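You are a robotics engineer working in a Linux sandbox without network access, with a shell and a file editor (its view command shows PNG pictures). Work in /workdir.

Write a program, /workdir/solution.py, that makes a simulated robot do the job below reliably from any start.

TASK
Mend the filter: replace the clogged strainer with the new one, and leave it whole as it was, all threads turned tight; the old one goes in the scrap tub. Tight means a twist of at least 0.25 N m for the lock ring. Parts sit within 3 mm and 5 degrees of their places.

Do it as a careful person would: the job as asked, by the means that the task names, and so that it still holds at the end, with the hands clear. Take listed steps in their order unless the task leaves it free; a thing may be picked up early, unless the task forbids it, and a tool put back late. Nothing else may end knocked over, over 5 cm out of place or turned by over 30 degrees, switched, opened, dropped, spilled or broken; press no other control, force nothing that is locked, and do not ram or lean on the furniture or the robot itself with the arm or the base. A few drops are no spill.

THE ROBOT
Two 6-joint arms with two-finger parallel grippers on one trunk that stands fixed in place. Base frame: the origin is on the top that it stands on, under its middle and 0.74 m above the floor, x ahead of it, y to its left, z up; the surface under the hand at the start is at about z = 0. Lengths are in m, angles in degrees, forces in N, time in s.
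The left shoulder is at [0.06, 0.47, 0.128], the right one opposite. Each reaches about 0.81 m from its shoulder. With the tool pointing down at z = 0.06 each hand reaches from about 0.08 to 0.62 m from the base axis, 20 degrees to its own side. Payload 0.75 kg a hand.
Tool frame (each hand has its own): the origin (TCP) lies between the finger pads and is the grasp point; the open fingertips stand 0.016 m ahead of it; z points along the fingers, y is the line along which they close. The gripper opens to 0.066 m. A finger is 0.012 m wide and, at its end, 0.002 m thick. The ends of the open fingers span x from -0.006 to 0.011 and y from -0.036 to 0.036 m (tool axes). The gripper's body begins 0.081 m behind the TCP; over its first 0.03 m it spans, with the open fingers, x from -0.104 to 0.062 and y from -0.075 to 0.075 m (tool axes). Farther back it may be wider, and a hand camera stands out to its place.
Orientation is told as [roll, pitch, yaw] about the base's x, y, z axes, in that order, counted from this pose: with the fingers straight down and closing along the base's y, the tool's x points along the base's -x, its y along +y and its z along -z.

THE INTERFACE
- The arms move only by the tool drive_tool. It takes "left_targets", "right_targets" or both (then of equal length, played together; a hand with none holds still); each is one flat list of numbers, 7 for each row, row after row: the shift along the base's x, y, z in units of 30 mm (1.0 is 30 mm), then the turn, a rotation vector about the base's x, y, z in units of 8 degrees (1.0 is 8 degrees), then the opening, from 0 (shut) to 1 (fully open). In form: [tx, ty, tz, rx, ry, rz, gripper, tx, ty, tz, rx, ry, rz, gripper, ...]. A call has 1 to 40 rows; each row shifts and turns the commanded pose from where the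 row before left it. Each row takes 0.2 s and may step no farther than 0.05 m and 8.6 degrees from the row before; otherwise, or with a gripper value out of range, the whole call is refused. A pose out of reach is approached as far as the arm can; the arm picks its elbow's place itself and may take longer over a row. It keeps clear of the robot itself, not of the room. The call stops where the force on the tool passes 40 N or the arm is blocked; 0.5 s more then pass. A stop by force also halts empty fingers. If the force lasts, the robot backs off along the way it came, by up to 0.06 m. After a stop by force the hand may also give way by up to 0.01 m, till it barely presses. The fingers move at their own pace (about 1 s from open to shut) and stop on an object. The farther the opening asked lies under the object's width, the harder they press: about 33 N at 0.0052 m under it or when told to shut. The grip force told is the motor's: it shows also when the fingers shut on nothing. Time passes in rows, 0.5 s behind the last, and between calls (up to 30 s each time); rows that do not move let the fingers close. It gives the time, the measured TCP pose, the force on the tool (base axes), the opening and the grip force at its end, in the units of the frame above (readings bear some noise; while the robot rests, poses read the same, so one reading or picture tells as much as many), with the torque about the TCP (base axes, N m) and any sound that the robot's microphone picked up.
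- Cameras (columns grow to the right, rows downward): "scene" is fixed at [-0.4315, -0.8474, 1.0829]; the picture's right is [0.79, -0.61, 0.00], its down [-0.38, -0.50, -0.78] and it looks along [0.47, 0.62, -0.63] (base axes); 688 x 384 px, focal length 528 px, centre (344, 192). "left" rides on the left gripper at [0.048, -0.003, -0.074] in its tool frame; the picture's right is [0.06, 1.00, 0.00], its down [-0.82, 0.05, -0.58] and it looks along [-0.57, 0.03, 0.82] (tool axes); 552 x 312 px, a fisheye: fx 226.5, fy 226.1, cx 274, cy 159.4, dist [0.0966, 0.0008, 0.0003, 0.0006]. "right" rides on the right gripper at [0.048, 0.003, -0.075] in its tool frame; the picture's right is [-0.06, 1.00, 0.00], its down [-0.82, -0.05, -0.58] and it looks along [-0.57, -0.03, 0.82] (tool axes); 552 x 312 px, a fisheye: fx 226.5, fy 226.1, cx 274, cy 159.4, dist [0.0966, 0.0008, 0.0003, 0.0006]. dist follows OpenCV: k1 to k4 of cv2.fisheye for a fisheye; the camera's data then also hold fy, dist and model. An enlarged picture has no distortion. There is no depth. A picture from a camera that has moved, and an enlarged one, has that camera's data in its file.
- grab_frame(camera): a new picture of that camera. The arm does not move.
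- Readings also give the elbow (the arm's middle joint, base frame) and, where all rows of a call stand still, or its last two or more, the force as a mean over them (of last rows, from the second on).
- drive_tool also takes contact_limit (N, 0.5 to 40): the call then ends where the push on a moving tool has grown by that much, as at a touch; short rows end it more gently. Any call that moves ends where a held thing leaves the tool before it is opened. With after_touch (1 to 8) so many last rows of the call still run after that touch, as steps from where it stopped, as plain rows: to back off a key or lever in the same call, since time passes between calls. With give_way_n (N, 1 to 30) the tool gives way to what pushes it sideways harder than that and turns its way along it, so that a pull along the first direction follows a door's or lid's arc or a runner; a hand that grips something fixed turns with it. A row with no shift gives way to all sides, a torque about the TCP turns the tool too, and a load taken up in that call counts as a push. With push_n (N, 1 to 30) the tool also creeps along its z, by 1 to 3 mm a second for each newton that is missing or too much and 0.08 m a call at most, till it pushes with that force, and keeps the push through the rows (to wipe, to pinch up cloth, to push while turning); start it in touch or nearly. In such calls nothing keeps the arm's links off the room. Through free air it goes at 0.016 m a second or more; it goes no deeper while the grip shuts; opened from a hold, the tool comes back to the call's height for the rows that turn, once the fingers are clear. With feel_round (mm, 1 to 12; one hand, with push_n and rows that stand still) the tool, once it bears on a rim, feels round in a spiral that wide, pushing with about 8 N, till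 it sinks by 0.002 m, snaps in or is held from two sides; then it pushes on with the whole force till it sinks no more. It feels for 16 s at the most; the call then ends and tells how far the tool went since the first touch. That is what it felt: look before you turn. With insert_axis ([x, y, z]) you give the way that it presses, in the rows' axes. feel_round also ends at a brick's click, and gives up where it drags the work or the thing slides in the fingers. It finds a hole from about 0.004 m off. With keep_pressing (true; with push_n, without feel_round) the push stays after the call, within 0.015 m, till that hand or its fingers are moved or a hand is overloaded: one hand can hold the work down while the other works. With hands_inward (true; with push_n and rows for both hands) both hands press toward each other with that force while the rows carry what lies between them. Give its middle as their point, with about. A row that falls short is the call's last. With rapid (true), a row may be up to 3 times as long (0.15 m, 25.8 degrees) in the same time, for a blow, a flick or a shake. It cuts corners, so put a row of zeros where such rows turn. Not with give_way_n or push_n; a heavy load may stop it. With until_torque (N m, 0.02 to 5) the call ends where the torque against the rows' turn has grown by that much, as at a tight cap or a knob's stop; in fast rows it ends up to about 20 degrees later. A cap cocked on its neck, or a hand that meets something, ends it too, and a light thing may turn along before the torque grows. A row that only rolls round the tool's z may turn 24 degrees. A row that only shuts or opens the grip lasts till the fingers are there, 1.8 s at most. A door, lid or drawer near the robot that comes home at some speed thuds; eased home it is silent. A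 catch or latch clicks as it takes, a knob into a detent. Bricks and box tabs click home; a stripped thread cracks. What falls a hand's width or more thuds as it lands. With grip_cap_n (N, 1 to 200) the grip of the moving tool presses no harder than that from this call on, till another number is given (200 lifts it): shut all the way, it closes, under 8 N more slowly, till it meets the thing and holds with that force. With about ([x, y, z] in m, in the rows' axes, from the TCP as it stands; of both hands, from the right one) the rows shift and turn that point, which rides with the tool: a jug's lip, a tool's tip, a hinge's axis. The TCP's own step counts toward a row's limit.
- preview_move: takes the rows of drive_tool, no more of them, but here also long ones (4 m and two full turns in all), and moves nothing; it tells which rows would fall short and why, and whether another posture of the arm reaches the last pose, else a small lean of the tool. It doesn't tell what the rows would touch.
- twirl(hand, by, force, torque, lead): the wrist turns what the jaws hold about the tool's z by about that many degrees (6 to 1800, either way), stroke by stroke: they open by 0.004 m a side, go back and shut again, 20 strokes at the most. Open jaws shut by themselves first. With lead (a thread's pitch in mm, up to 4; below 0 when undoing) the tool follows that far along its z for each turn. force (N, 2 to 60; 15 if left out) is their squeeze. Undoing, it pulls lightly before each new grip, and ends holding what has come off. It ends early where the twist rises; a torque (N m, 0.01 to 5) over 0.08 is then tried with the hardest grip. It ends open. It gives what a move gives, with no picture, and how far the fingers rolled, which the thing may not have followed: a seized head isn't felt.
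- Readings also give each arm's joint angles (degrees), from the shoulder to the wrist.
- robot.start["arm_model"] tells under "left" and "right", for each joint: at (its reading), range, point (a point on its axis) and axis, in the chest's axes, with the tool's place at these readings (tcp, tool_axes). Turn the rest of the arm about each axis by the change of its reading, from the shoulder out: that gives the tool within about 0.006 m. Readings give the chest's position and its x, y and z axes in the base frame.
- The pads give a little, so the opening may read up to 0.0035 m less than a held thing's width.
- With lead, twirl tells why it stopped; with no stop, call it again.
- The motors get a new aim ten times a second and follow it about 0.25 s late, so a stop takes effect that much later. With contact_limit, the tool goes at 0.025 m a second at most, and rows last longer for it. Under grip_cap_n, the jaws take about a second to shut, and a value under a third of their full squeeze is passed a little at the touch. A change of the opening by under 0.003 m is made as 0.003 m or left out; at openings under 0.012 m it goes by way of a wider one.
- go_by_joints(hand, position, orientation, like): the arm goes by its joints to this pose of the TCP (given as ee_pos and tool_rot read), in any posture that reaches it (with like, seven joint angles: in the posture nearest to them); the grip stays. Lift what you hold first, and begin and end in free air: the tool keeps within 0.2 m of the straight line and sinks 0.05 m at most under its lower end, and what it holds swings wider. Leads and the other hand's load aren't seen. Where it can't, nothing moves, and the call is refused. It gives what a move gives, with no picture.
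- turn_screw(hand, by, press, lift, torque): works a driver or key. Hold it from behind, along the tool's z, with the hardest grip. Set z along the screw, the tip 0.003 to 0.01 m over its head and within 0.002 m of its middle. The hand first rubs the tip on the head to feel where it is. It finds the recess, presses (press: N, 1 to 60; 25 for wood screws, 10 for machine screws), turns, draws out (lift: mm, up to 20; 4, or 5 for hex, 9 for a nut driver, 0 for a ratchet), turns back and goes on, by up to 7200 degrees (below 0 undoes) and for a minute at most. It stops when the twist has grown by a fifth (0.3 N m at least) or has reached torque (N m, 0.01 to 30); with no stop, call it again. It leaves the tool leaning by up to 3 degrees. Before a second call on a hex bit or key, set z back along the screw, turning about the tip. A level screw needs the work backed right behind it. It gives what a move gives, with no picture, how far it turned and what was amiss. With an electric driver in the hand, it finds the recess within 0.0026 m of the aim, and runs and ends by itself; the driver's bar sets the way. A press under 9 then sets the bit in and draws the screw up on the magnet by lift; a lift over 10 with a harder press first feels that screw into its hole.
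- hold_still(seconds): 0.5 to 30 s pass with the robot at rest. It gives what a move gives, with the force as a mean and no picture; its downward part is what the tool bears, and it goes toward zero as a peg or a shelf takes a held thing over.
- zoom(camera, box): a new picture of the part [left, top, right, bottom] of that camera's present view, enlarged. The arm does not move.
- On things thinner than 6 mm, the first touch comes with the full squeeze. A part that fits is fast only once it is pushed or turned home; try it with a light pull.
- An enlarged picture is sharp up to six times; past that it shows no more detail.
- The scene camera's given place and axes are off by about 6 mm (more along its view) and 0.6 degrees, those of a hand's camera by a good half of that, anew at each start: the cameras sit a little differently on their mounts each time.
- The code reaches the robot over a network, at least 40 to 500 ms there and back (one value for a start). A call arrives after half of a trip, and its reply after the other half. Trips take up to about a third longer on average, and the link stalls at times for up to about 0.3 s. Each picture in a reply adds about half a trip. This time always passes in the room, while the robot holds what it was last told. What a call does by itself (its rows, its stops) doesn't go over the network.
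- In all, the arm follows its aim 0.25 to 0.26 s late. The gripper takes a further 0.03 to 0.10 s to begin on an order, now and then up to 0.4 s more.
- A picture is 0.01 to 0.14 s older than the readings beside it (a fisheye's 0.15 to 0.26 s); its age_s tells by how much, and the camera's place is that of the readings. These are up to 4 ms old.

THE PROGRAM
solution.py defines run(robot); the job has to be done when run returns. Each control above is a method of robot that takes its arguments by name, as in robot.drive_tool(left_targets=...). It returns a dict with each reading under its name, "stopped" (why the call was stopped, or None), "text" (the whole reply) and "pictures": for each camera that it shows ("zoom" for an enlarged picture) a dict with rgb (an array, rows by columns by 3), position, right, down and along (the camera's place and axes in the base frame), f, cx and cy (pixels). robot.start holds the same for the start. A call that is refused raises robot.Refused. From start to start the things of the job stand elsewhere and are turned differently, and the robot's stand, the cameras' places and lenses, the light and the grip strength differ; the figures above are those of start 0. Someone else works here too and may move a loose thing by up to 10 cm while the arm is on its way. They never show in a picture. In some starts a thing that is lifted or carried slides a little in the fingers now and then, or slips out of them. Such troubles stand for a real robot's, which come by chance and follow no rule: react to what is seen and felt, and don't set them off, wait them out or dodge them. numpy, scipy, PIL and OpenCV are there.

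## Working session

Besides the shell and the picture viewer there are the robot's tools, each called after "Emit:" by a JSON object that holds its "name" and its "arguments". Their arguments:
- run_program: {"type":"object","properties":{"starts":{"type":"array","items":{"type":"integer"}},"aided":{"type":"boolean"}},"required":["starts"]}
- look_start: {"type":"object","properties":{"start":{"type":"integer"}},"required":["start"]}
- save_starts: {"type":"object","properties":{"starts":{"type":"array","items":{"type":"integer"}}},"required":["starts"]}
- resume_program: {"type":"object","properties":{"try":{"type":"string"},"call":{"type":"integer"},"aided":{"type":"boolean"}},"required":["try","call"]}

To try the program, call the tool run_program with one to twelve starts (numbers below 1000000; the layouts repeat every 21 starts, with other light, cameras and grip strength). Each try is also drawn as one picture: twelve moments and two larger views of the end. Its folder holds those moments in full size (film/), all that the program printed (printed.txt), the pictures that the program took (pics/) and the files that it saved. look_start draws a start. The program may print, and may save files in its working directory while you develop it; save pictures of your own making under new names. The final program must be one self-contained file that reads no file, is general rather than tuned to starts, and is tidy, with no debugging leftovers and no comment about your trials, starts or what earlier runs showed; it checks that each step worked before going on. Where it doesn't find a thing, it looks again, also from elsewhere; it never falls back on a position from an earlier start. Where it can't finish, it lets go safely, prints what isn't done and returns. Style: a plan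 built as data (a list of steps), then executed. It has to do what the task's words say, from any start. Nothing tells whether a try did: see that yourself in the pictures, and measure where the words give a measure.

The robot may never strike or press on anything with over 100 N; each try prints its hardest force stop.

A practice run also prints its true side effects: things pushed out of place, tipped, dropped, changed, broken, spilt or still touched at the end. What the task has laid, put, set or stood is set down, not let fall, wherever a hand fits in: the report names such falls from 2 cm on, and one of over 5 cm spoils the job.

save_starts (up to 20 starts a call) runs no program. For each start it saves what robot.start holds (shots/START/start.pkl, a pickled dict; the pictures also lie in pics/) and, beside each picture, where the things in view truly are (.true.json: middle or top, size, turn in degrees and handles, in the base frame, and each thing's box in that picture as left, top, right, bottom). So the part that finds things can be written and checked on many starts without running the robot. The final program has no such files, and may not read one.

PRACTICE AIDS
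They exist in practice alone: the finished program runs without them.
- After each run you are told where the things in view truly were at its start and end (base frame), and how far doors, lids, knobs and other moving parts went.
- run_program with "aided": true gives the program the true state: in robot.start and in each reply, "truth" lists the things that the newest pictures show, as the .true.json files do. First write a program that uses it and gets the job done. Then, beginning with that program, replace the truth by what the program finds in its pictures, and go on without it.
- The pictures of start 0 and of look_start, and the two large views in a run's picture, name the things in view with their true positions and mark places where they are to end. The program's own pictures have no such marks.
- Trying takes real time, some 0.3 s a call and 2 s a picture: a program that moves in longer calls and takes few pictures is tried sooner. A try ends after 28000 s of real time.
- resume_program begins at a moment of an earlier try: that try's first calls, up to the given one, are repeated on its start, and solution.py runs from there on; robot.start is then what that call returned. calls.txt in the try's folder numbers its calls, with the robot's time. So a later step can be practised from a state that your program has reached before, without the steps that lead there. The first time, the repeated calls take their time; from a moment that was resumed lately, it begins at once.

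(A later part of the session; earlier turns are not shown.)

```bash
        self.put(inverse(parent.pose()) @ self.pose() if parent else self.pose(), spread, parent)

    def pose(self, mean=None):
        own = self.base @ self.belief.offset(self.name, mean)
        return self.parent.pose(mean) @ own if self.parent else own

    def point(self, height=0.0):
        return carry(self.pose(), UP * height)

    def unknowns(self):
        return [self.name] + (self.parent.unknowns() if self.parent else [])

    def corners(self):
        return carry(self.pose(), np.vstack([solid.box for solid in self.solids]))


class View:
    """A picture with its lens; points and rays are in the camera's frame."""

    def __init__(self, picture):
        self.rgb = picture["rgb"]
        self.image = cv2.GaussianBlur(self.rgb.astype(np.float32), (0, 0), 1.0)
        self.size = np.array(self.rgb.shape[1::-1])
        self.focal = np.array([picture["f"], picture.get("fy", picture["f"])])
        self.centre = np.array([picture["cx"], picture["cy"]])
        self.bend = picture["dist"] if picture.get("model") == "fisheye" else None
        axes = np.array([picture["right"], picture["down"], picture["along"]]).T
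        self.told = frame(picture["position"], Rotation.from_matrix(axes).as_rotvec())

    def stretch(self, angle):
        return 1 + sum(k * angle ** (2 * i + 2) for i, k in enumerate(self.bend))

    def pixels(self, points):
        if self.bend is None:
            return points[:, :2] / np.maximum(points[:, 2:], 1e-3) * self.focal + self.centre
        angle = np.arctan2(np.linalg.norm(points[:, :2], axis=1, keepdims=True), points[:, 2:])
        return unit(points[:, :2]) * angle * self.stretch(angle) * self.focal + self.centre

    def rays(self, pixels):
        plane = (np.asarray(pixels, float) - self.centre) / self.focal
        if self.bend is None:
            return unit(np.c_[plane, np.ones(len(plane))])
        angle = radius = np.linalg.norm(plane, axis=1, keepdims=True)
        for _ in range(10):
            angle = radius / self.stretch(angle)
        return np.c_[unit(plane) * np.sin(angle), np.cos(angle)]


def first_hits(solids, rays):
    """For each ray: the distance to the nearest solid, which solid, which face, which paint."""
    far = np.full(len(rays), np.inf)
    solid, face, paint = np.full(len(rays), -1), np.zeros(len(rays), int), np.zeros(len(rays), int)
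    for index, (shape, pose) in enumerate(solids):
        middle = carry(pose, shape.box.mean(0))
        radius = np.linalg.norm(shape.box - shape.box.mean(0), axis=1).max()
        near = np.flatnonzero(middle @ middle - (rays @ middle) ** 2 < radius ** 2)
        if len(near):
            distance, which = shape.hit(inverse(pose)[:3, 3], rays[near] @ pose[:3, :3])
            nearer = distance < far[near]
            near, which = near[nearer], which[nearer]
            far[near], solid[near] = distance[nearer], index
            face[near], paint[near] = which, shape.paints[which]
    return far, solid, face, paint


class Outline:
    """The edges that some things should show in a view, and how the picture bears them out."""

    def __init__(self, view, camera, things, others, mean):
        self.view = view
        solids, found = [], []
        for owner, thing in enumerate(things + others):
            pose = inverse(camera) @ thing.pose(mean)
            for shape in thing.solids:
                if owner < len(things):
                    far = np.linalg.norm(carry(pose, shape.box.mean(0)))
                    points, tangents = shape.edges(inverse(pose)[:3, 3], 7 * far / view.focal[0])
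                    seen = carry(pose, points)
                    pixels = view.pixels(seen)
                    along = view.pixels(carry(pose, points + 1e-4 * tangents)) - pixels
                    shown = (seen[:, 2] > 0.02) & ((pixels > 4) & (pixels < view.size - 5)).all(1)
                    found.append([column[shown] for column in (
                        points, pixels, unit(along[:, ::-1] * [1, -1]), np.linalg.norm(seen, axis=1),
                        np.full(len(points), owner), np.full(len(points), len(solids)))])
                solids.append((shape, pose))
        points, pixels, normals, distance, owners, own = map(np.concatenate, zip(*found))
        rays = view.rays(np.vstack([pixels - 1.2 * normals, pixels + 1.2 * normals, pixels]))
        far, solid, face, paint = (column.reshape(3, -1) for column in first_hits(solids, rays))
        shown = ((far[2] > distance - 1.2 * MM) & (solid[:2] == own).any(0)
                 & ((solid[0] != solid[1]) | (face[0] != face[1])))
        self.points, self.pixels, self.normals = points[shown], pixels[shown], normals[shown]
        self.owners = owners[shown]
        contrast = PAINT_COLOURS[paint[1][shown]] - PAINT_COLOURS[paint[0][shown]]
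        self.strong = np.linalg.norm(contrast, axis=1) > 60
        self.contrast = unit(contrast)

    def across(self, camera, things, mean):
        """Where the edge points fall along their normals under another estimate."""
        poses = np.array([inverse(camera) @ thing.pose(mean) for thing in things])[self.owners]
        seen = np.einsum("nij,nj->ni", poses[:, :3, :3], self.points) + poses[:, :3, 3]
        return (self.view.pixels(seen) * self.normals).sum(1)

    def matches(self, reach):
        """How far off each edge is found along its normal, and how clear it is (0 to 1)."""
        steps = np.arange(-reach - 1, reach + 1.01, 0.5)
        grid = (self.pixels[:, None] + steps[:, None] * self.normals[:, None]).astype(np.float32)
        strip = cv2.remap(self.view.image, grid[..., 0], grid[..., 1], cv2.INTER_LINEAR,
                          borderMode=cv2.BORDER_REPLICATE)
        slope, steps = (strip[:, 4:] - strip[:, :-4]) / 2, steps[2:-2]
        size, signed = np.linalg.norm(slope, axis=2), (slope * self.contrast[:, None]).sum(2)
        edge = np.where(self.strong[:, None], 0.7 * signed + 0.3 * size, 0.7 * size)
        left, middle, right = edge[:, :-2], edge[:, 1:-1], edge[:, 2:]
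        peak, steps = (middle >= left) & (middle > right), steps[1:-1]
        merit = peak * np.sqrt(np.clip(middle, 0, 40)) / (1 + (steps / (0.7 * reach)) ** 2)
        best = np.arange(len(merit)), merit.argmax(1)
        bend = np.minimum(left[best] - 2 * middle[best] + right[best], -1e-6)
        fine = 0.25 * np.clip((left[best] - right[best]) / bend, -1, 1)
        return steps[best[1]] + fine, peak[best] * np.clip((middle[best] - 2) / 8, 0, 1)

    def best_shift(self, reach):
        """The shift of the whole outline that lays it on the most edges."""
        image = cv2.GaussianBlur(self.view.image, (0, 0), 1.5)
        slopes = [np.pad(cv2.Sobel(image, -1, *order, scale=1 / 8), ((reach,), (reach,), (0,)))
                  for order in ((1, 0), (0, 1))]
        votes = np.zeros((reach + 1, reach + 1), np.float32)
        for i in range(0, len(self.pixels), max(1, len(self.pixels) // 250)):
            u, v = np.round(self.pixels[i]).astype(int)
            window = np.s_[v:v + 2 * reach + 1:2, u:u + 2 * reach + 1:2]
            slope = slopes[0][window] * self.normals[i, 0] + slopes[1][window] * self.normals[i, 1]
            edge = slope @ self.contrast[i] if self.strong[i] else np.linalg.norm(slope, axis=2) / 2
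            votes += np.clip(edge, 0, 10)
        row, column = np.unravel_index(cv2.GaussianBlur(votes, (0, 0), 1).argmax(), votes.shape)
        return 2.0 * np.array([column, row]) - reach

    def support(self):
        """The share of the outline that the picture shows where it is expected."""
        if len(self.pixels) < 15:
            return 0.0
        off, clear = self.matches(3)
        return np.average((np.abs(off) < 1.5) & (clear > 0.2), weights=0.25 + self.strong)


def fit(belief, view, arm, things, others, good, tries):
    """Lay the things' outlines on the picture; the belief takes the result if it is good."""
    slots = belief.free(arm.camera_unknowns() + [n for thing in things for n in thing.unknowns()])
    prior, spread = belief.mean[slots], belief.cov[np.ix_(slots, slots)]
    firmness = np.linalg.inv(spread)

    def with_values(values):
        mean = belief.mean.copy()
        mean[slots] = values
        return mean

    def outline_at(values):
        mean = with_values(values)
        return Outline(view, arm.camera(mean), things, others, mean)

    def across(outline, values):
        mean = with_values(values)
        return outline.across(arm.camera(mean), things, mean)

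    def refine(values, search):
        for reach in ((0, 14, 10) if search else ()) + (7, 5, 3, 3, 2):
            outline = outline_at(values)
            if len(outline.pixels) < 15:
                return 0.0, 0.0, values, spread
            if reach in (0, 7):
                here = across(outline, values)
                slope = np.array([across(outline, values + 1e-3 * step) - here
                                  for step in np.eye(len(slots))]).T / 1e-3
            else:
                here = across(outline, values)
                slope = np.array([across(outline, values + 1e-3 * step) - here
                                  for step in np.eye(len(slots))]).T / 1e-3
            if reach:
                off, clear = outline.matches(reach)
            else:
                doubt = np.sqrt(((slope @ spread) * slope).sum(1).mean())
                off = outline.normals @ outline.best_shift(int(np.clip(3.5 * doubt, 12, 160)))
            change = np.zeros(len(slots))
            for _ in range(5):
                weight = (clear / (1 + ((off - slope @ change) / (0.35 * reach)) ** 2) ** 2 / reach ** 2
                          if reach else np.full(len(off), 1e-2))
                normal = (slope.T * weight) @ slope + firmness
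                change = np.linalg.solve(normal, slope.T @ (weight * off) + firmness @ (prior - values))
            values = values + change
        support = outline_at(values).support()
        surprise = (values - prior) @ firmness @ (values - prior)
        return support - 0.002 * surprise, support, values, np.linalg.inv(normal)

    draws = np.random.default_rng(0).multivariate_normal(prior, spread, tries)
    results = []
    for values, search in [(prior, False), (prior, True)] + [(draw, True) for draw in draws]:
        results.append(refine(values, search))
        merit, support, values, cov = max(results, key=lambda result: result[0])
        if merit > good + 0.15 and len(results) > 1:
            break
    if merit > good:
        belief.condition(slots, values, cov)
    return merit

EOF
python3 - <<'EOF'
s=open('/workdir/src/3sight.py').read()
a=s.index("            if reach in (0, 7):"); b=s.index("            if reach:\n")
s=s[:a]+'''            here = across(outline, values)
            slope = np.array([across(outline, values + 1e-3 * step) - here
                              for step in np.eye(len(slots))]).T / 1e-3
'''+s[b:]
open('/workdir/src/3sight.py','w').write(s)
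EOF
cat > src/4arm.py <<'EOF'

# ---------------------------------------------------------------------------------------- arms

JOINTS = [0, 1, 3, 4, 5, 6]
FULL_OPENING = 0.066
SERVO_SAG = np.array([0, 0.15, 0.11, 0.1, 0.15, 0]) * DEG
SERVO_PLAY = np.array([0.25, 0.45, 0.42, 0.08, 0.08, 0.25]) * DEG
SLACK = [0.5 * MM] * 3 + [0.3 * DEG] * 3


class Finger:
    """A finger as the hand's camera sees it."""

    def __init__(self, arm, side):
        self.arm, self.side, self.solids = arm, side, FINGERS[side]

    def pose(self, mean=None):
        return self.arm.pose(mean) @ frame((0, self.side * self.arm.opening / 2, 0))

    def unknowns(self):
        return []


class Arm:
    """An arm's kinematics, the errors of its readings, and moves that allow for soft joints."""

    def __init__(self, robot, belief, side):
        self.robot, self.belief, self.side = robot, belief, side
        model, chest = robot.start["arm_model"][side], np.array(robot.start["chest position"])
        self.home = np.array(model["at"])[JOINTS] * DEG
        self.limits = np.array(model["range"])[JOINTS] * DEG
        self.pivots = np.array(model["point"])[JOINTS] + chest
        self.axes = unit(np.array(model["axis"])[JOINTS])
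        self.rest = frame(model["tcp"] + chest,
                          Rotation.from_matrix(np.array(model["tool_axes"]).T).as_rotvec())
        self.shoulder = self.pivots[1]
        belief.reset(side + " joints", np.array([1.2, 1.2, 1.5, 2.5, 2.5, 2.5]) * DEG)
        belief.reset(side + " give", np.array([0, 0.1, 0.15, 0, 0.5, 0]) * DEG)
        belief.reset(side + " slack", SLACK)
        belief.reset(side + " mount", [2.3 * MM, 2.3 * MM, 4.2 * MM] + [0.3 * DEG] * 3)
        self.fingers = [Finger(self, 1), Finger(self, -1)]
        self.told, self.known = None, {}
        self.read(robot.start)
        self.lens = View(robot.start["pictures"][side])
        self.mount = inverse(self.told) @ self.lens.told
        self.grip, self.play = 1.0, SERVO_PLAY.copy()
        self.resync()

    # Kinematics

    def chain(self, angles):
        """The tool's pose and the joints' axes and pivots at these angles."""
        link, axes, pivots = np.eye(4), np.zeros((6, 3)), np.zeros((6, 3))
        for i, angle in enumerate(angles - self.home):
            axes[i], pivots[i] = link[:3, :3] @ self.axes[i], carry(link, self.pivots[i])
            joint = frame(turn=self.axes[i] * angle)
            joint[:3, 3] = self.pivots[i] - joint[:3, :3] @ self.pivots[i]
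            link = link @ joint
        return link @ self.rest, axes, pivots

    def solve(self, pose, angles):
        """The joint angles for a pose, nearest to the given ones, and whether they reach it."""
        for _ in range(30):
            tool, axes, pivots = self.chain(angles)
            error = gap(tool, pose)
            if np.abs(error).max() < 2e-5:
                break
            jacobian = np.vstack([np.cross(axes, tool[:3, 3] - pivots).T, axes.T])
            step = np.linalg.solve(jacobian.T @ jacobian + 1e-5 * np.eye(6), jacobian.T @ error)
            angles = np.clip(angles + step * min(1, 0.4 / np.abs(step).max()), *self.limits.T)
        return angles, np.abs(error).max() < 5e-4

    def load(self, angles):
        """The torque of the arm's own weight on each joint."""
        tool, axes, pivots = self.chain(angles)
        masses = [(2, 0.8, pivots[1] + pivots[2]), (3, 0.8, pivots[2] + pivots[4]),
                  (6, 1.1, pivots[4] + tool[:3, 3])]
        return sum((np.arange(6) < joints) * (np.cross(ends / 2 - pivots, -9.81 * mass * UP) * axes).sum(1)
                   for joints, mass, ends in masses)

    def bearing(self, point):
        return heading(point - self.shoulder)

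    # Where the hand truly is

    def read(self, reply):
        before = self.told
        turn = Rotation.from_euler("xyz", reply[self.side + "_tool_rot"], degrees=True)
        self.told = frame(reply[self.side + "_ee_pos"], turn.as_rotvec()) @ TOOL_DOWN
        self.angles = self.solve(self.told, np.array(reply[self.side + "_joint angles"])[JOINTS] * DEG)[0]
        self.weight, self.known = self.load(self.angles), {}
        self.opening = reply[self.side + "_opening"]
        self.force = np.array(reply.get(self.side + "_mean force", reply[self.side + "_force"]))
        self.torque = np.array(reply[self.side + "_ft_torque"])
        if before is not None:
            way = np.linalg.norm(gap(before, self.told) * [1, 1, 1, 0.15, 0.15, 0.15])
            self.belief.fade(self.side + " slack", np.exp(-way / 0.1))

    def misreading(self, weight, mean=None):
        value = self.belief.value
        return value(self.side + " joints", mean) + value(self.side + " give", mean) * weight

    def pose(self, mean=None):
        error = self.misreading(self.weight, mean)
        key = error.tobytes()
        if key not in self.known:
            self.known[key] = self.chain(self.angles + error)[0]
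        return self.known[key] @ self.belief.offset(self.side + " slack", mean)

    def unknowns(self):
        return [self.side + name for name in (" joints", " give", " slack")]

    def camera(self, mean=None):
        return self.pose(mean) @ self.mount @ self.belief.offset(self.side + " mount", mean)

    def camera_unknowns(self):
        return self.unknowns() + [self.side + " mount"]

    def readings_for(self, pose, angles):
        """The joint readings at which the hand truly has this pose, and whether it can."""
        error = self.misreading(self.load(angles))
        true, reached = self.solve(pose @ inverse(self.belief.offset(self.side + " slack")), angles + error)
        return true - self.misreading(self.load(true - error)), reached

    # Moves

    def resync(self):
        """Take the motors' aim to be where it just holds the arm."""
        self.strain, self.drift = np.zeros(6), np.zeros(6)
        self.aim = self.chain(self.angles - SERVO_SAG * self.weight)[0]

    def call(self, control, **arguments):
        reply = getattr(self.robot, control)(**arguments)
        self.read(reply)
        return reply

    def drive(self, waypoints, free=True, grip=None, rest=1, **options):
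        """Lead the joints through readings, each pulled through its friction; returns the stop."""
        self.grip = self.grip if grip is None else grip
        rows, before = [], self.angles
        for angles in waypoints:
            self.strain = np.clip(self.strain + 12 * (angles - before), -self.play, self.play)
            centre, before = angles + self.strain, angles
            aim = self.chain(centre - SERVO_SAG * self.load(angles) - self.drift)[0]
            step = gap(self.aim, aim)
            parts = int(max(np.linalg.norm(step[:3]) / 0.048, np.linalg.norm(step[3:]) / (8.4 * DEG))) + 1
            rows += [[*step[:3] / 0.03 / parts, *step[3:] / (8 * DEG) / parts, self.grip]] * parts
            self.aim = aim
        rows += [[0] * 6 + [self.grip]] * rest
        for first in range(0, len(rows), 40):
            targets = [float(value) for row in rows[first:first + 40] for value in row]
            reply = self.call("drive_tool", **{self.side + "_targets": targets}, **options)
            if reply["stopped"]:
                self.resync()
                return reply["stopped"]
        if waypoints:
            strain = centre - self.angles
            self.strain = np.clip(strain, -self.play, self.play)
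            if free:
                self.drift = self.drift + self.strain - strain
        return None

    def route(self, poses, speed=0.03):
        """Joint readings along straight lines through the poses, eased at both ends."""
        start, angles, waypoints = self.pose(), self.angles, []
        for pose in poses:
            step = gap(start, pose)
            length = max(np.linalg.norm(step[:3]) / speed, np.linalg.norm(step[3:]) / (speed * 220 * DEG))
            shares = np.linspace(0, 1, int(1.25 * length) + 2)[1:]
            for share in shares - 0.4 * np.sin(2 * np.pi * shares) / (2 * np.pi):
                angles, reached = self.readings_for(moved(start, share * step[:3], share * step[3:]), angles)
                if not reached:
                    raise Trouble(f"the {self.side} arm cannot reach there")
                waypoints.append(angles)
            start = pose
        return waypoints

    def go(self, *poses, speed=0.03, **options):
        return self.drive(self.route(poses, speed), **options)

    def settle(self, pose, tip=(0, 0, 0), within=0.6 * MM, tries=6):
        """Nudge the joints till a point that rides on the hand is where the pose has it."""
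        for _ in range(tries):
            miss = np.linalg.norm(carry(pose, tip) - carry(self.pose(), tip))
            if miss < within and np.linalg.norm(gap(self.pose(), pose)[3:]) < 0.6 * DEG:
                return
            before = self.angles
            wanted = self.readings_for(pose, before)[0] - before
            wanted[np.abs(wanted) < np.array([0.04, 0.04, 0.05, 0.08, 0.08, 0.3]) * DEG] = 0
            turning = (wanted != 0) & (np.sign(wanted) * self.strain < 0.5 * self.play)
            self.strain = np.where(wanted != 0, np.sign(wanted) * self.play, self.strain)
            self.drive([before + wanted * 0.5, before + wanted])
            short = (wanted - (self.angles - before)) * np.sign(wanted)
            stuck = (wanted != 0) & (np.abs(self.angles - before) < 0.25 * np.abs(wanted))
            more = np.clip(0.35 * short * turning + 0.15 * SERVO_PLAY * stuck, -0.3 * self.play, 0.4 * self.play)
            more = np.clip(self.play + more, 0.3 * SERVO_PLAY, 4 * SERVO_PLAY) - self.play
            self.play = self.play + more
            self.strain, self.drift = (x + more * np.sign(wanted) for x in (self.strain, self.drift))

    def set_fingers(self, opening, **options):
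        return self.drive([], grip=min(1.0, opening / FULL_OPENING), **options)

EOF
cat > src/5cell.py <<'EOF'

# ------------------------------------------------------------------------------- the workplace

USUAL_BOX = [150, 20, 400, 160]


class Cell:
    """Both arms and all that is known of the things around them."""

    def __init__(self, robot):
        self.robot, self.belief = robot, Belief()
        self.left, self.right = (Arm(robot, self.belief, side) for side in ("left", "right"))
        self.things = []

    def add(self, name, *solids):
        self.things.append(Thing(self.belief, name, *solids))
        return self.things[-1]

    def picture(self, arm, points=None):
        """An enlarged picture of the hand's camera, round the points or between the fingers."""
        box = USUAL_BOX
        if points is not None:
            pixels = arm.lens.pixels(carry(inverse(arm.camera()), points))
            low = np.clip(pixels.min(0) - 6, 0, arm.lens.size - 40)
            box = [int(x) for x in (*low, *np.clip(pixels.max(0) + 6, low + 40, arm.lens.size))]
        return View(self.robot.zoom(camera=arm.side, box=box)["pictures"]["zoom"])

    def see(self, arm, view, things, good=0.5, tries=3):
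        """Whether the view shows the things; if it does, what is known of them is updated."""
        others = [t for t in self.things if t.base is not None] + arm.fingers
        others = [t for t in others if t not in things]
        return fit(self.belief, view, arm, things, others, good, tries) > good

EOF
cat > dev/dbg.py <<'EOF'

# ---- development aids
import pickle, time, json
np.set_printoptions(precision=4, suppress=True, linewidth=170)
def say(*a):
    with open('out.txt','a') as f: print(*a,file=f)
class Log:
    def __init__(s,robot):
        s.r=robot; s.start=robot.start; s.Refused=robot.Refused; s.log=[('start',{},s.strip(robot.start))]; s.truth={}; s.npic=0; s.take(robot.start)
    def take(s,r):
        for t in r.get('truth') or []:
            if 'centre' in t: s.truth[t['name']]=t
    def strip(s,r):
        d={k:v for k,v in r.items() if k!='pictures'}
        d['pictures']={c:{k:v for k,v in p.items() if k!='rgb'} for c,p in r.get('pictures',{}).items()}
        return d
    def __getattr__(s,n):
        f=getattr(s.r,n)
        def g(**kw):
            r=f(**kw); s.log.append((n,kw,s.strip(r))); s.take(r); s.last=r
            extra=[l for l in r['text'].split('\n') if not l.startswith(('left_','right_','time_s','chest','head','left joints','right joints'))]
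            if n not in('zoom','grab_frame') and (r.get('stopped') or extra): say('   #',len(s.log)-1,n,r.get('stopped'),extra)
            return r
        return g
    def save(s): pickle.dump(s.log,open('log.pkl','wb'))
def draw(view,o):
    im=view.rgb[:,:,::-1].copy()
    if len(o.pixels):
        off,cl=o.matches(3)
        for p,a,b in zip(o.pixels,off,cl): cv2.circle(im,tuple(np.round(p*16).astype(int)),16,(0,255,0) if abs(a)<1.5 and b>.2 else (255,0,255),-1,cv2.LINE_AA,4)
    return im
_fit=fit; DBG={'n':0,'save':True,'rb':None}
def fit(belief,view,arm,things,others,good,tries):
    t=time.time(); rel=lambda: inverse(arm.pose())@things[0].pose(); a=rel()
    m=_fit(belief,view,arm,things,others,good,tries); d=gap(a,rel()); DBG['n']+=1
    call=len(DBG['rb'].log)-1 if DBG['rb'] else 0
    say(f"  fit{DBG['n']} call{call}",arm.side,[getattr(t,'name','finger') for t in things],f'{m:.2f}','OK' if m>good else 'FAIL','moved',(d[:3]*1e3).round(1),(d[3:5]/DEG).round(1),f'{time.time()-t:.1f}s')
    if DBG['save']:
        im=draw(view,Outline(view,arm.camera(),things,others,belief.mean)); cv2.putText(im,f"{DBG['n']} {m:.2f}",(5,540),0,0.8,(255,255,255),2); cv2.imwrite(f"fit{DBG['n']:03d}.jpg",im,[1,88])
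    return m
def state(arm,tag,goal=None):
    P=arm.pose(); e='' if goal is None else f"miss {(gap(goal,P)[:3]*1e3).round(1)} {(gap(goal,P)[3:]/DEG).round(1)}"
    say(f"[{len(arm.robot.log)-1}] {tag} {arm.side} p",(P[:3,3]*1e3).round(1),e,'F',arm.force.round(1),'T',arm.torque.round(2),'o',round(arm.opening*1e3,1))
def tr(rb,*names):
    say('   truth',' | '.join(f"{n} {t['centre']} y{t['yaw']:.0f} t{t['tilt']}" for n,t in rb.truth.items() if any(k in n for k in names)))
EOF
cat > dev/build.sh <<'EOF'
#!/bin/bash
cd /workdir; if [ -z "$1" ]; then cat src/*.py > solution.py; else cat src/*.py dev/dbg.py "$@" > solution.py; fi; python3 -m py_compile solution.py
EOF
chmod +x dev/build.sh
cat > dev/off.py <<'EOF'
import sys,glob,os; sys.path.insert(0,'/workdir/dev')
from mont import mont
exec(''.join(open(f).read() for f in sorted(glob.glob('/workdir/src/*.py'))+['/workdir/dev/dbg.py']))
def say(*a): print(*a)
DBG['save']=False
def loadpic(f):
    p=json.load(open(f[:-4]+'.json')); p['rgb']=cv2.imread(f)[:,:,::-1].copy(); return p
class Fake:
    def __init__(s,run):
        s.log=pickle.load(open(run+'/log.pkl','rb')); s.start=dict(s.log[0][2]); s.start['pictures']={c:loadpic(f'{run}/pics/000_{c}.png') for c in ('left','right','scene')}
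        files=sorted(glob.glob(run+'/pics/*.png'))[3:]; s.shots=[]; last=dict(s.log[0][2]); k=0
        for i,(n,kw,d) in enumerate(s.log[1:],1):
            last={**last,**d}
            if n in('zoom','grab_frame'): s.shots.append(dict(file=files[k],h=kw['camera'],r=last,call=i)); k+=1
        s.truth={t['name']:t for t in s.log[0][2].get('truth',[]) if 'centre' in t}
EOF
cat > w/t.py <<'EOF'
exec(open('dev/off.py').read())
rb=Fake('runs/005_start'+sys.argv[1]); C=Cell(rb); T=rb.truth; c=T['filter canister']; b=T['service board']
can=C.add('can',CANISTER); can.put(frame([*c['centre'][:2],0]),[.002,0,0])
P=[can]
for n,s,z in (('ring',RING,101.8),('lid',LID,116.2),('mag',MAGNET,50)):
    t=C.add(n,s); t.put(frame([0,0,z*MM]),[0,0,0],can); P.append(t)
bd=C.add('board',PLATE); bd.put(frame([*b['centre'][:2],0],UP*(b['yaw']+90)*DEG),[.002,0,0,1*DEG]); B=[bd]
for n,s,xy in (('wide',WIDE_SOCKET,(58,58)),('narrow',NARROW_SOCKET,(58,-60)),('stub',STUB,(-56,53))):
    t=C.add(n,s); t.put(frame([xy[0]*MM,xy[1]*MM,0]),[.003,0,0],bd); B.append(t)
if sys.argv[1]!='15': t=C.add('str',STRAINER); t.put(frame([*T['strainer']['centre'][:2],.009]),[.002,0,0])
first={}
for s in rb.shots[:15]+rb.shots[21:36]:
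    arm=getattr(C,s['h']); arm.read(s['r']); v=View(loadpic(s['file']))
    if arm.side not in first: first[arm.side]=C.see(arm,v,arm.fingers,0.7,6)
    C.see(arm,v,P if arm is C.left else B)
for h in('left','right'): print([(C.belief.value(h+k)/DEG).round(2) for k in (' joints',' give')])
for t in [can]+B: print(t.name,C.belief.value(t.name)[:2]*1e3)
EOF
python3 w/t.py 4 | cut -c1-150 | sed "s/\[.can.*mag.\]//; s/\[.board.*stub.\]//"
```

```text
  fit1 call0 left ['finger', 'finger'] 0.99 OK moved [ 0. -0. -0.] [-0.  0.] 0.1s
  fit2 call0 left  0.74 OK moved [-10.  -13.2  -3.5] [ 0.7 -1.6] 0.2s
  fit3 call0 left  0.79 OK moved [-0.1  1.4  0.1] [-0.1 -0.2] 0.2s
  fit4 call0 left  0.80 OK moved [-0.2  0.5 -0.1] [-0.  -0.1] 0.2s
  fit5 call0 left  0.79 OK moved [-0.3  0.4  0. ] [ 0. -0.] 0.2s
  fit6 call0 left  0.84 OK moved [-0.2 -0.1  0.1] [ 0.1 -0. ] 0.2s
  fit7 call0 left  0.80 OK moved [-0.1 -0.8  0.3] [ 0.2 -0. ] 0.2s
  fit8 call0 left  0.78 OK moved [-0.  -0.3 -0. ] [0.  0.1] 0.2s
  fit9 call0 left  0.79 OK moved [-0.7 -0.1  0.1] [-0.1 -0.1] 0.2s
  fit10 call0 left  0.84 OK moved [-0.3 -0.3  0.1] [ 0.1 -0. ] 0.2s
  fit11 call0 left  0.77 OK moved [-0.4  0.5 -0.3] [-0.1 -0.1] 0.2s
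  fit12 call0 left  0.77 OK moved [-1.  -0.4 -0.7] [ 0.1 -0.1] 0.2s
  fit13 call0 left  0.80 OK moved [ 0.3 -0.1  0.2] [0.  0.1] 0.2s
  fit14 call0 left  0.68 OK moved [0.1 0.1 0.1] [-0.  0.] 0.2s
  fit15 call0 left  0.77 OK moved [-0.1  0.  -0.1] [ 0. -0.] 0.2s
  fit16 call0 left  0.81 OK moved [-0.5 -0.3 -0.1] [ 0.  -0.1] 0.2s
  fit17 call0 right ['finger', 'finger'] 0.99 OK moved [0. 0. 0.] [0. 0.] 0.1s
  fit18 call0 right  0.65 OK moved [ 2.3 -4.5 -1.6] [0.8 0.2] 0.7s
  fit19 call0 right  0.70 OK moved [-0.3 -0.1  0.3] [-0.   0.2] 0.1s
  fit20 call0 right  0.61 OK moved [-1.4 -0.3 -0.2] [ 0.  -0.1] 0.4s
  fit21 call0 right  0.58 OK moved [0.7 0.4 0.2] [-0.1  0.2] 0.4s
  fit22 call0 right  0.70 OK moved [-0.8 -0.5 -0. ] [ 0.1 -0.1] 0.1s
  fit23 call0 right  0.65 OK moved [ 0.  -0.6  0. ] [0.2 0. ] 0.4s
  fit24 call0 right  0.66 OK moved [ 0.2 -0.1 -0. ] [-0.   0.1] 0.1s
  fit25 call0 right  0.72 OK moved [-0.1 -0.1  0.1] [ 0. -0.] 0.1s
  fit26 call0 right  0.61 OK moved [ 0.3  0.2 -0. ] [-0.1  0.1] 0.4s
  fit27 call0 right  0.63 OK moved [ 0.  -0.3 -0.1] [0.1 0. ] 0.4s
  fit28 call0 right  0.71 OK moved [-0.  -0.2  0.1] [ 0. -0.] 0.1s
  fit29 call0 right  0.63 OK moved [0.9 0.3 0.4] [-0.1  0.2] 0.4s
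  fit30 call0 right  0.69 OK moved [0.2 0.1 0.2] [-0.  0.] 0.1s
  fit31 call0 right  0.63 OK moved [ 0.1 -0.  -0.2] [0. 0.] 0.4s
  fit32 call0 right  0.70 OK moved [-0.2  0.   0.2] [-0. -0.] 0.1s
[array([-0.5 ,  0.4 , -0.27, -0.65,  1.6 ,  3.09]), array([ 0.  , -0.01,  0.04,  0.  ,  0.14,  0.  ])]
[array([-0.12, -0.38,  0.57,  0.9 , -0.73,  2.05]), array([ 0.  ,  0.03, -0.01,  0.  , -0.09,  0.  ])]
can [-0.9788  1.9909]
board [-0.0801  1.1096]
wide [0.2848 0.5829]
narrow [ 2.1346 -0.1332]
stub [ 0.1175 -0.7522]
```

```bash
cd /workdir; ls; ls src dev w; wc -l src/* dev/*
```

```text
dev
pics
runs
shots
solution.py
src
start0
w
dev:
all.py
base.py
build.sh
dbg.py
e1.py
e2.py
e3.py
g.json
m.py
mont.py
off.py
shapes.py
vis.py

src:
1geo.py
2shapes.py
2zparts.py
3sight.py
4arm.py
5cell.py

w:
a.png
b.png
obs.pkl
sc0.png
sc12.png
sc18.png
sc6.png
t.py
t2.py
  116 src/1geo.py
  102 src/2shapes.py
   12 src/2zparts.py
  215 src/3sight.py
  202 src/4arm.py
   33 src/5cell.py
    3 dev/all.py
  101 dev/base.py
    2 dev/build.sh
   45 dev/dbg.py
   21 dev/e1.py
   23 dev/e2.py
   24 dev/e3.py
    0 dev/g.json
    5 dev/m.py
   14 dev/mont.py
   15 dev/off.py
   65 dev/shapes.py
  123 dev/vis.py
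 1121 total
```

```bash
cd /workdir; cat src/1geo.py src/2shapes.py src/2zparts.py
```

```text
"""Replace the strainer of a magnetic filter with two arms and their hand cameras.

Poses are 4 x 4 matrices in the base frame, in metres and radians; outlines of parts are in mm.
"""
import cv2
import numpy as np
from scipy.spatial import ConvexHull
from scipy.spatial.transform import Rotation

MM = 0.001
DEG = np.pi / 180
UP = np.array([0.0, 0.0, 1.0])
TOOL_DOWN = np.diag([-1.0, 1.0, -1.0, 1.0])


class Trouble(Exception):
    """A step did not work."""


# ------------------------------------------------------------------------------------ geometry

def frame(place=(0, 0, 0), turn=(0, 0, 0)):
    """The pose at a place, turned by a rotation vector."""
    pose = np.eye(4)
    pose[:3, :3] = cv2.Rodrigues(np.array(turn, float))[0]
    pose[:3, 3] = place
    return pose


def inverse(pose):
    back = np.eye(4)
    back[:3, :3] = pose[:3, :3].T
    back[:3, 3] = -pose[:3, :3].T @ pose[:3, 3]
    return back


def carry(pose, points):
    return np.asarray(points, float) @ pose[:3, :3].T + pose[:3, 3]


def gap(start, end):
    """The shift and the rotation vector, in base axes, that lead from one pose to another."""
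    turn = Rotation.from_matrix(end[:3, :3] @ start[:3, :3].T).as_rotvec()
    return np.r_[end[:3, 3] - start[:3, 3], turn]


def moved(pose, shift=(0, 0, 0), turn=(0, 0, 0), about=None):
    """The pose turned about a point (its own origin by default) and shifted, in base axes."""
    about = pose[:3, 3] if about is None else np.asarray(about)
    return frame(about + shift, turn) @ frame(-about) @ pose


def unit(vector):
    return vector / (np.linalg.norm(vector, axis=-1, keepdims=True) + 1e-12)


def swing(start, end):
    """The smallest rotation vector that turns one direction into another."""
    normal = np.cross(start, end)
    return unit(normal) * np.arctan2(np.linalg.norm(normal), np.dot(start, end))


def heading(vector):
    return np.arctan2(vector[1], vector[0])


def level(angle):
    return np.array([np.cos(angle), np.sin(angle), 0.0])


def tool_pose(place, facing, lean=0.0):
    """Fingers down, the camera looking towards `facing`, the fingertips leaning that way."""
    return frame(place, UP * facing) @ frame(turn=(0, -lean, 0)) @ TOOL_DOWN


class Belief:
    """A joint Gaussian estimate of named groups of unknowns, each kept in units of its spread."""

    def __init__(self):
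        self.mean, self.cov = np.zeros(0), np.zeros((0, 0))
        self.slots, self.spread = {}, {}

    def reset(self, name, spread):
        if name not in self.slots:
            self.slots[name] = np.arange(len(spread)) + len(self.mean)
            self.mean = np.pad(self.mean, (0, len(spread)))
            self.cov = np.pad(self.cov, (0, len(spread)))
        self.spread[name] = np.array(spread, float)
        self.fade(name, 0.0)

    def fade(self, name, keep):
        """Keep only a share of what is known about a group."""
        slots = self.slots[name]
        self.mean[slots] *= keep
        self.cov[slots] *= keep
        self.cov[:, slots] *= keep
        self.cov[slots, slots] += 1 - keep ** 2

    def value(self, name, mean=None):
        return (self.mean if mean is None else mean)[self.slots[name]] * self.spread[name]

    def offset(self, name, mean=None):
        value = self.value(name, mean)
        return frame(value[:3], value[3:])

    def free(self, names):
        return np.concatenate([self.slots[n][self.spread[n] > 0] for n in dict.fromkeys(names)])

    def condition(self, slots, mean, cov):
        """Take over a new estimate of some unknowns and pass it on to the others."""
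        old = self.cov[np.ix_(slots, slots)]
        gain = np.linalg.solve(old, self.cov[slots]).T
        self.mean = self.mean + gain @ (mean - self.mean[slots])
        self.cov = self.cov - gain @ (old - cov) @ gain.T
        self.cov = (self.cov + self.cov.T) / 2


# -------------------------------------------------------------------------------------- shapes

PAINTS = {
    "wood": (185, 150, 95), "red": (190, 25, 22), "blue": (15, 50, 135), "grey": (135, 135, 135),
    "black": (25, 23, 21), "white": (215, 210, 200), "mesh": (170, 168, 162), "bore": (90, 88, 82),
    "slate": (60, 70, 78), "hole": (12, 14, 16), "dirt": (90, 65, 35),
}
PAINT_NAMES = list(PAINTS)
PAINT_COLOURS = np.array(list(PAINTS.values()), float)


class Lathe:
    """A solid of revolution about z, from rows of radius, height and the paint from there on."""

    def __init__(self, *rows):
        self.corners = np.array([row[:2] for row in rows], float) * MM
        paints = [rows[0][2]]
        for row in rows[1:-1]:
            paints.append(row[2] if len(row) > 2 else paints[-1])
        self.paints = np.array([PAINT_NAMES.index(paint) for paint in paints])
        self.start, self.end = self.corners[:-1], self.corners[1:]
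        run = self.end - self.start
        self.flat = np.abs(run[:, 1]) < 1e-7
        self.slope = np.where(self.flat, 0, run[:, 0] / np.where(self.flat, 1, run[:, 1]))
        self.waist = self.start[:, 0] - self.slope * self.start[:, 1]
        self.low, self.high = np.minimum(self.start, self.end), np.maximum(self.start, self.end)
        radius, heights = self.corners[:, 0].max(), self.corners[:, 1]
        self.box = np.array([(x, y, z) for x in (-radius, radius) for y in (-radius, radius)
                             for z in (heights.min(), heights.max())])

    def hit(self, eye, rays):
        """The distance to the first face along each ray, and that face."""
        rise, girth = rays[:, 2:], self.waist + self.slope * eye[2]
        a = (rays[:, :2] ** 2).sum(1)[:, None] - (self.slope * rise) ** 2
        b = (rays[:, :2] @ eye[:2])[:, None] - self.slope * rise * girth
        with np.errstate(all="ignore"):
            root = np.sqrt(b * b - a * (eye[:2] @ eye[:2] - girth ** 2))
            wall = np.stack([(-b - root) / a, (-b + root) / a])
            z = eye[2] + wall * rise
            inside = (z >= self.low[:, 1]) & (z <= self.high[:, 1]) & (wall > 0)
            wall = np.where(inside, wall, np.inf).min(0)
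            disc = (self.start[:, 1] - eye[2]) / rise
            r = np.hypot(eye[0] + disc * rays[:, :1], eye[1] + disc * rays[:, 1:2])
            inside = (r >= self.low[:, 0]) & (r <= self.high[:, 0]) & (disc > 0)
        far = np.where(self.flat, np.where(inside, disc, np.inf), wall)
        return far.min(1), far.argmin(1)

    def edges(self, eye, spacing):
        """Points on its rims and on its contour as seen from the eye, with their tangents."""
        points, tangents = [], []
        for r, z in self.corners[self.corners[:, 0] > 0]:
            a = np.linspace(0, 2 * np.pi, max(16, int(2 * np.pi * r / spacing)), endpoint=False)
            points.append(np.c_[r * np.cos(a), r * np.sin(a), np.full(len(a), z)])
            tangents.append(np.c_[-np.sin(a), np.cos(a), np.zeros(len(a))])
        for i in np.flatnonzero(~self.flat):
            cosine = (self.waist[i] + self.slope[i] * eye[2]) / max(np.hypot(*eye[:2]), 1e-9)
            count = int(np.linalg.norm(self.end[i] - self.start[i]) / spacing)
            if abs(cosine) < 1 and count:
                line = np.linspace(self.start[i], self.end[i], 2 * count + 1)[1::2]
                for a in heading(eye) + np.array([1, -1]) * np.arccos(cosine):
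                    points.append(line[:, :1] * level(a) + line[:, 1:] * UP)
                    tangents.append(np.tile(self.slope[i] * level(a) + UP, (count, 1)))
        return np.vstack(points), unit(np.vstack(tangents))


class Block:
    """A convex solid, from its corners and the pairs of corners whose edges show."""

    def __init__(self, corners, lines, paint):
        self.box, self.lines = np.array(corners, float) * MM, lines
        planes = ConvexHull(self.box).equations
        self.planes = planes[np.unique(planes.round(5), axis=0, return_index=True)[1]]
        self.paints = np.full(len(self.planes), PAINT_NAMES.index(paint))

    def hit(self, eye, rays):
        facing = rays @ self.planes[:, :3].T
        with np.errstate(all="ignore"):
            far = -(self.planes[:, :3] @ eye + self.planes[:, 3]) / facing
        entry = np.where(facing < 0, far, -np.inf)
        first, last = entry.max(1), np.where(facing > 0, far, np.inf).min(1)
        return np.where((first < last) & (first > 0), first, np.inf), entry.argmax(1)

    def edges(self, eye, spacing):
        points, tangents = [np.zeros((0, 3))], [np.zeros((0, 3))]
        for i, j in self.lines:
            count = max(1, int(np.linalg.norm(self.box[j] - self.box[i]) / spacing))
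            points.append(np.linspace(self.box[i], self.box[j], 2 * count + 1)[1::2])
            tangents.append(np.tile(self.box[j] - self.box[i], (count, 1)))
        return np.vstack(points), unit(np.vstack(tangents))


def finger_shapes(side):
    """One finger in tool axes, its inner face at y = 0: the tip, and the root behind it."""
    tip = [(7.8, 1.8, 16.5), (7.8, 0, 16.5), (-2.05, 0, 16.5), (-2.05, 1.8, 16.5)]
    middle = [(15.85, 20.4, -25), (12, 4, -25), (-16.95, 4, -25), (-16.95, 20.4, -25)]
    root = [(24, 34, -55), (24, 7, -55), (-28, 7, -55), (-28, 34, -55)]
    return [Block([(x, side * y, z) for x, y, z in corners], lines, "black") for corners, lines
            in ((tip + middle, [(0, 1), (1, 2), (2, 6), (0, 4)]), (middle + root, []))]


FINGERS = {side: finger_shapes(side) for side in (1, -1)}
CANISTER = Lathe((36, 0, "black"), (36, 5.8), (28.8, 11), (28.8, 101.3), (25, 101.3), (25, 116),
                 (20, 116, "hole"), (20, 12), (0, 12))
RING = Lathe((26, 0, "blue"), (29.6, 0), (29.6, 21), (22.2, 21), (22.2, 17))
LID = Lathe((25, 0, "grey"), (25, 3), (21.8, 3), (21.8, 38), (20.8, 39), (8, 39))
MAGNET = Lathe((0, 0, "grey"), (6, 0), (6, 105.3, "red"), (21.3, 105.3), (21.3, 118), (17.9, 122), (0, 122))
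STRAINER = Lathe((15.5, 0, "white"), (18.5, 0), (18.5, 13, "mesh"), (18.5, 104, "white"), (18.5, 119), (17.5, 120), (15.5, 120, "bore"), (15.5, 0))
SQUARE = [(1, 1), (-1, 1), (-1, -1), (1, -1)]
PLATE = Block([(100 * x, 100 * y, z) for z in (0, 8.5) for x, y in SQUARE],
              [(k + i, k + (i + 1) % 4) for k in (0, 4) for i in range(4)], "slate")
WIDE_SOCKET = Lathe((20.7, 9, "slate"), (20.7, 54), (15.5, 54), (12.6, 50.8, "hole"), (12.6, 9))
NARROW_SOCKET = Lathe((16.45, 9, "slate"), (16.45, 54), (11.3, 54), (8.3, 50.8, "hole"), (8.3, 9))
STUB = Lathe((13.15, 9, "slate"), (13.15, 19), (0, 19))
```

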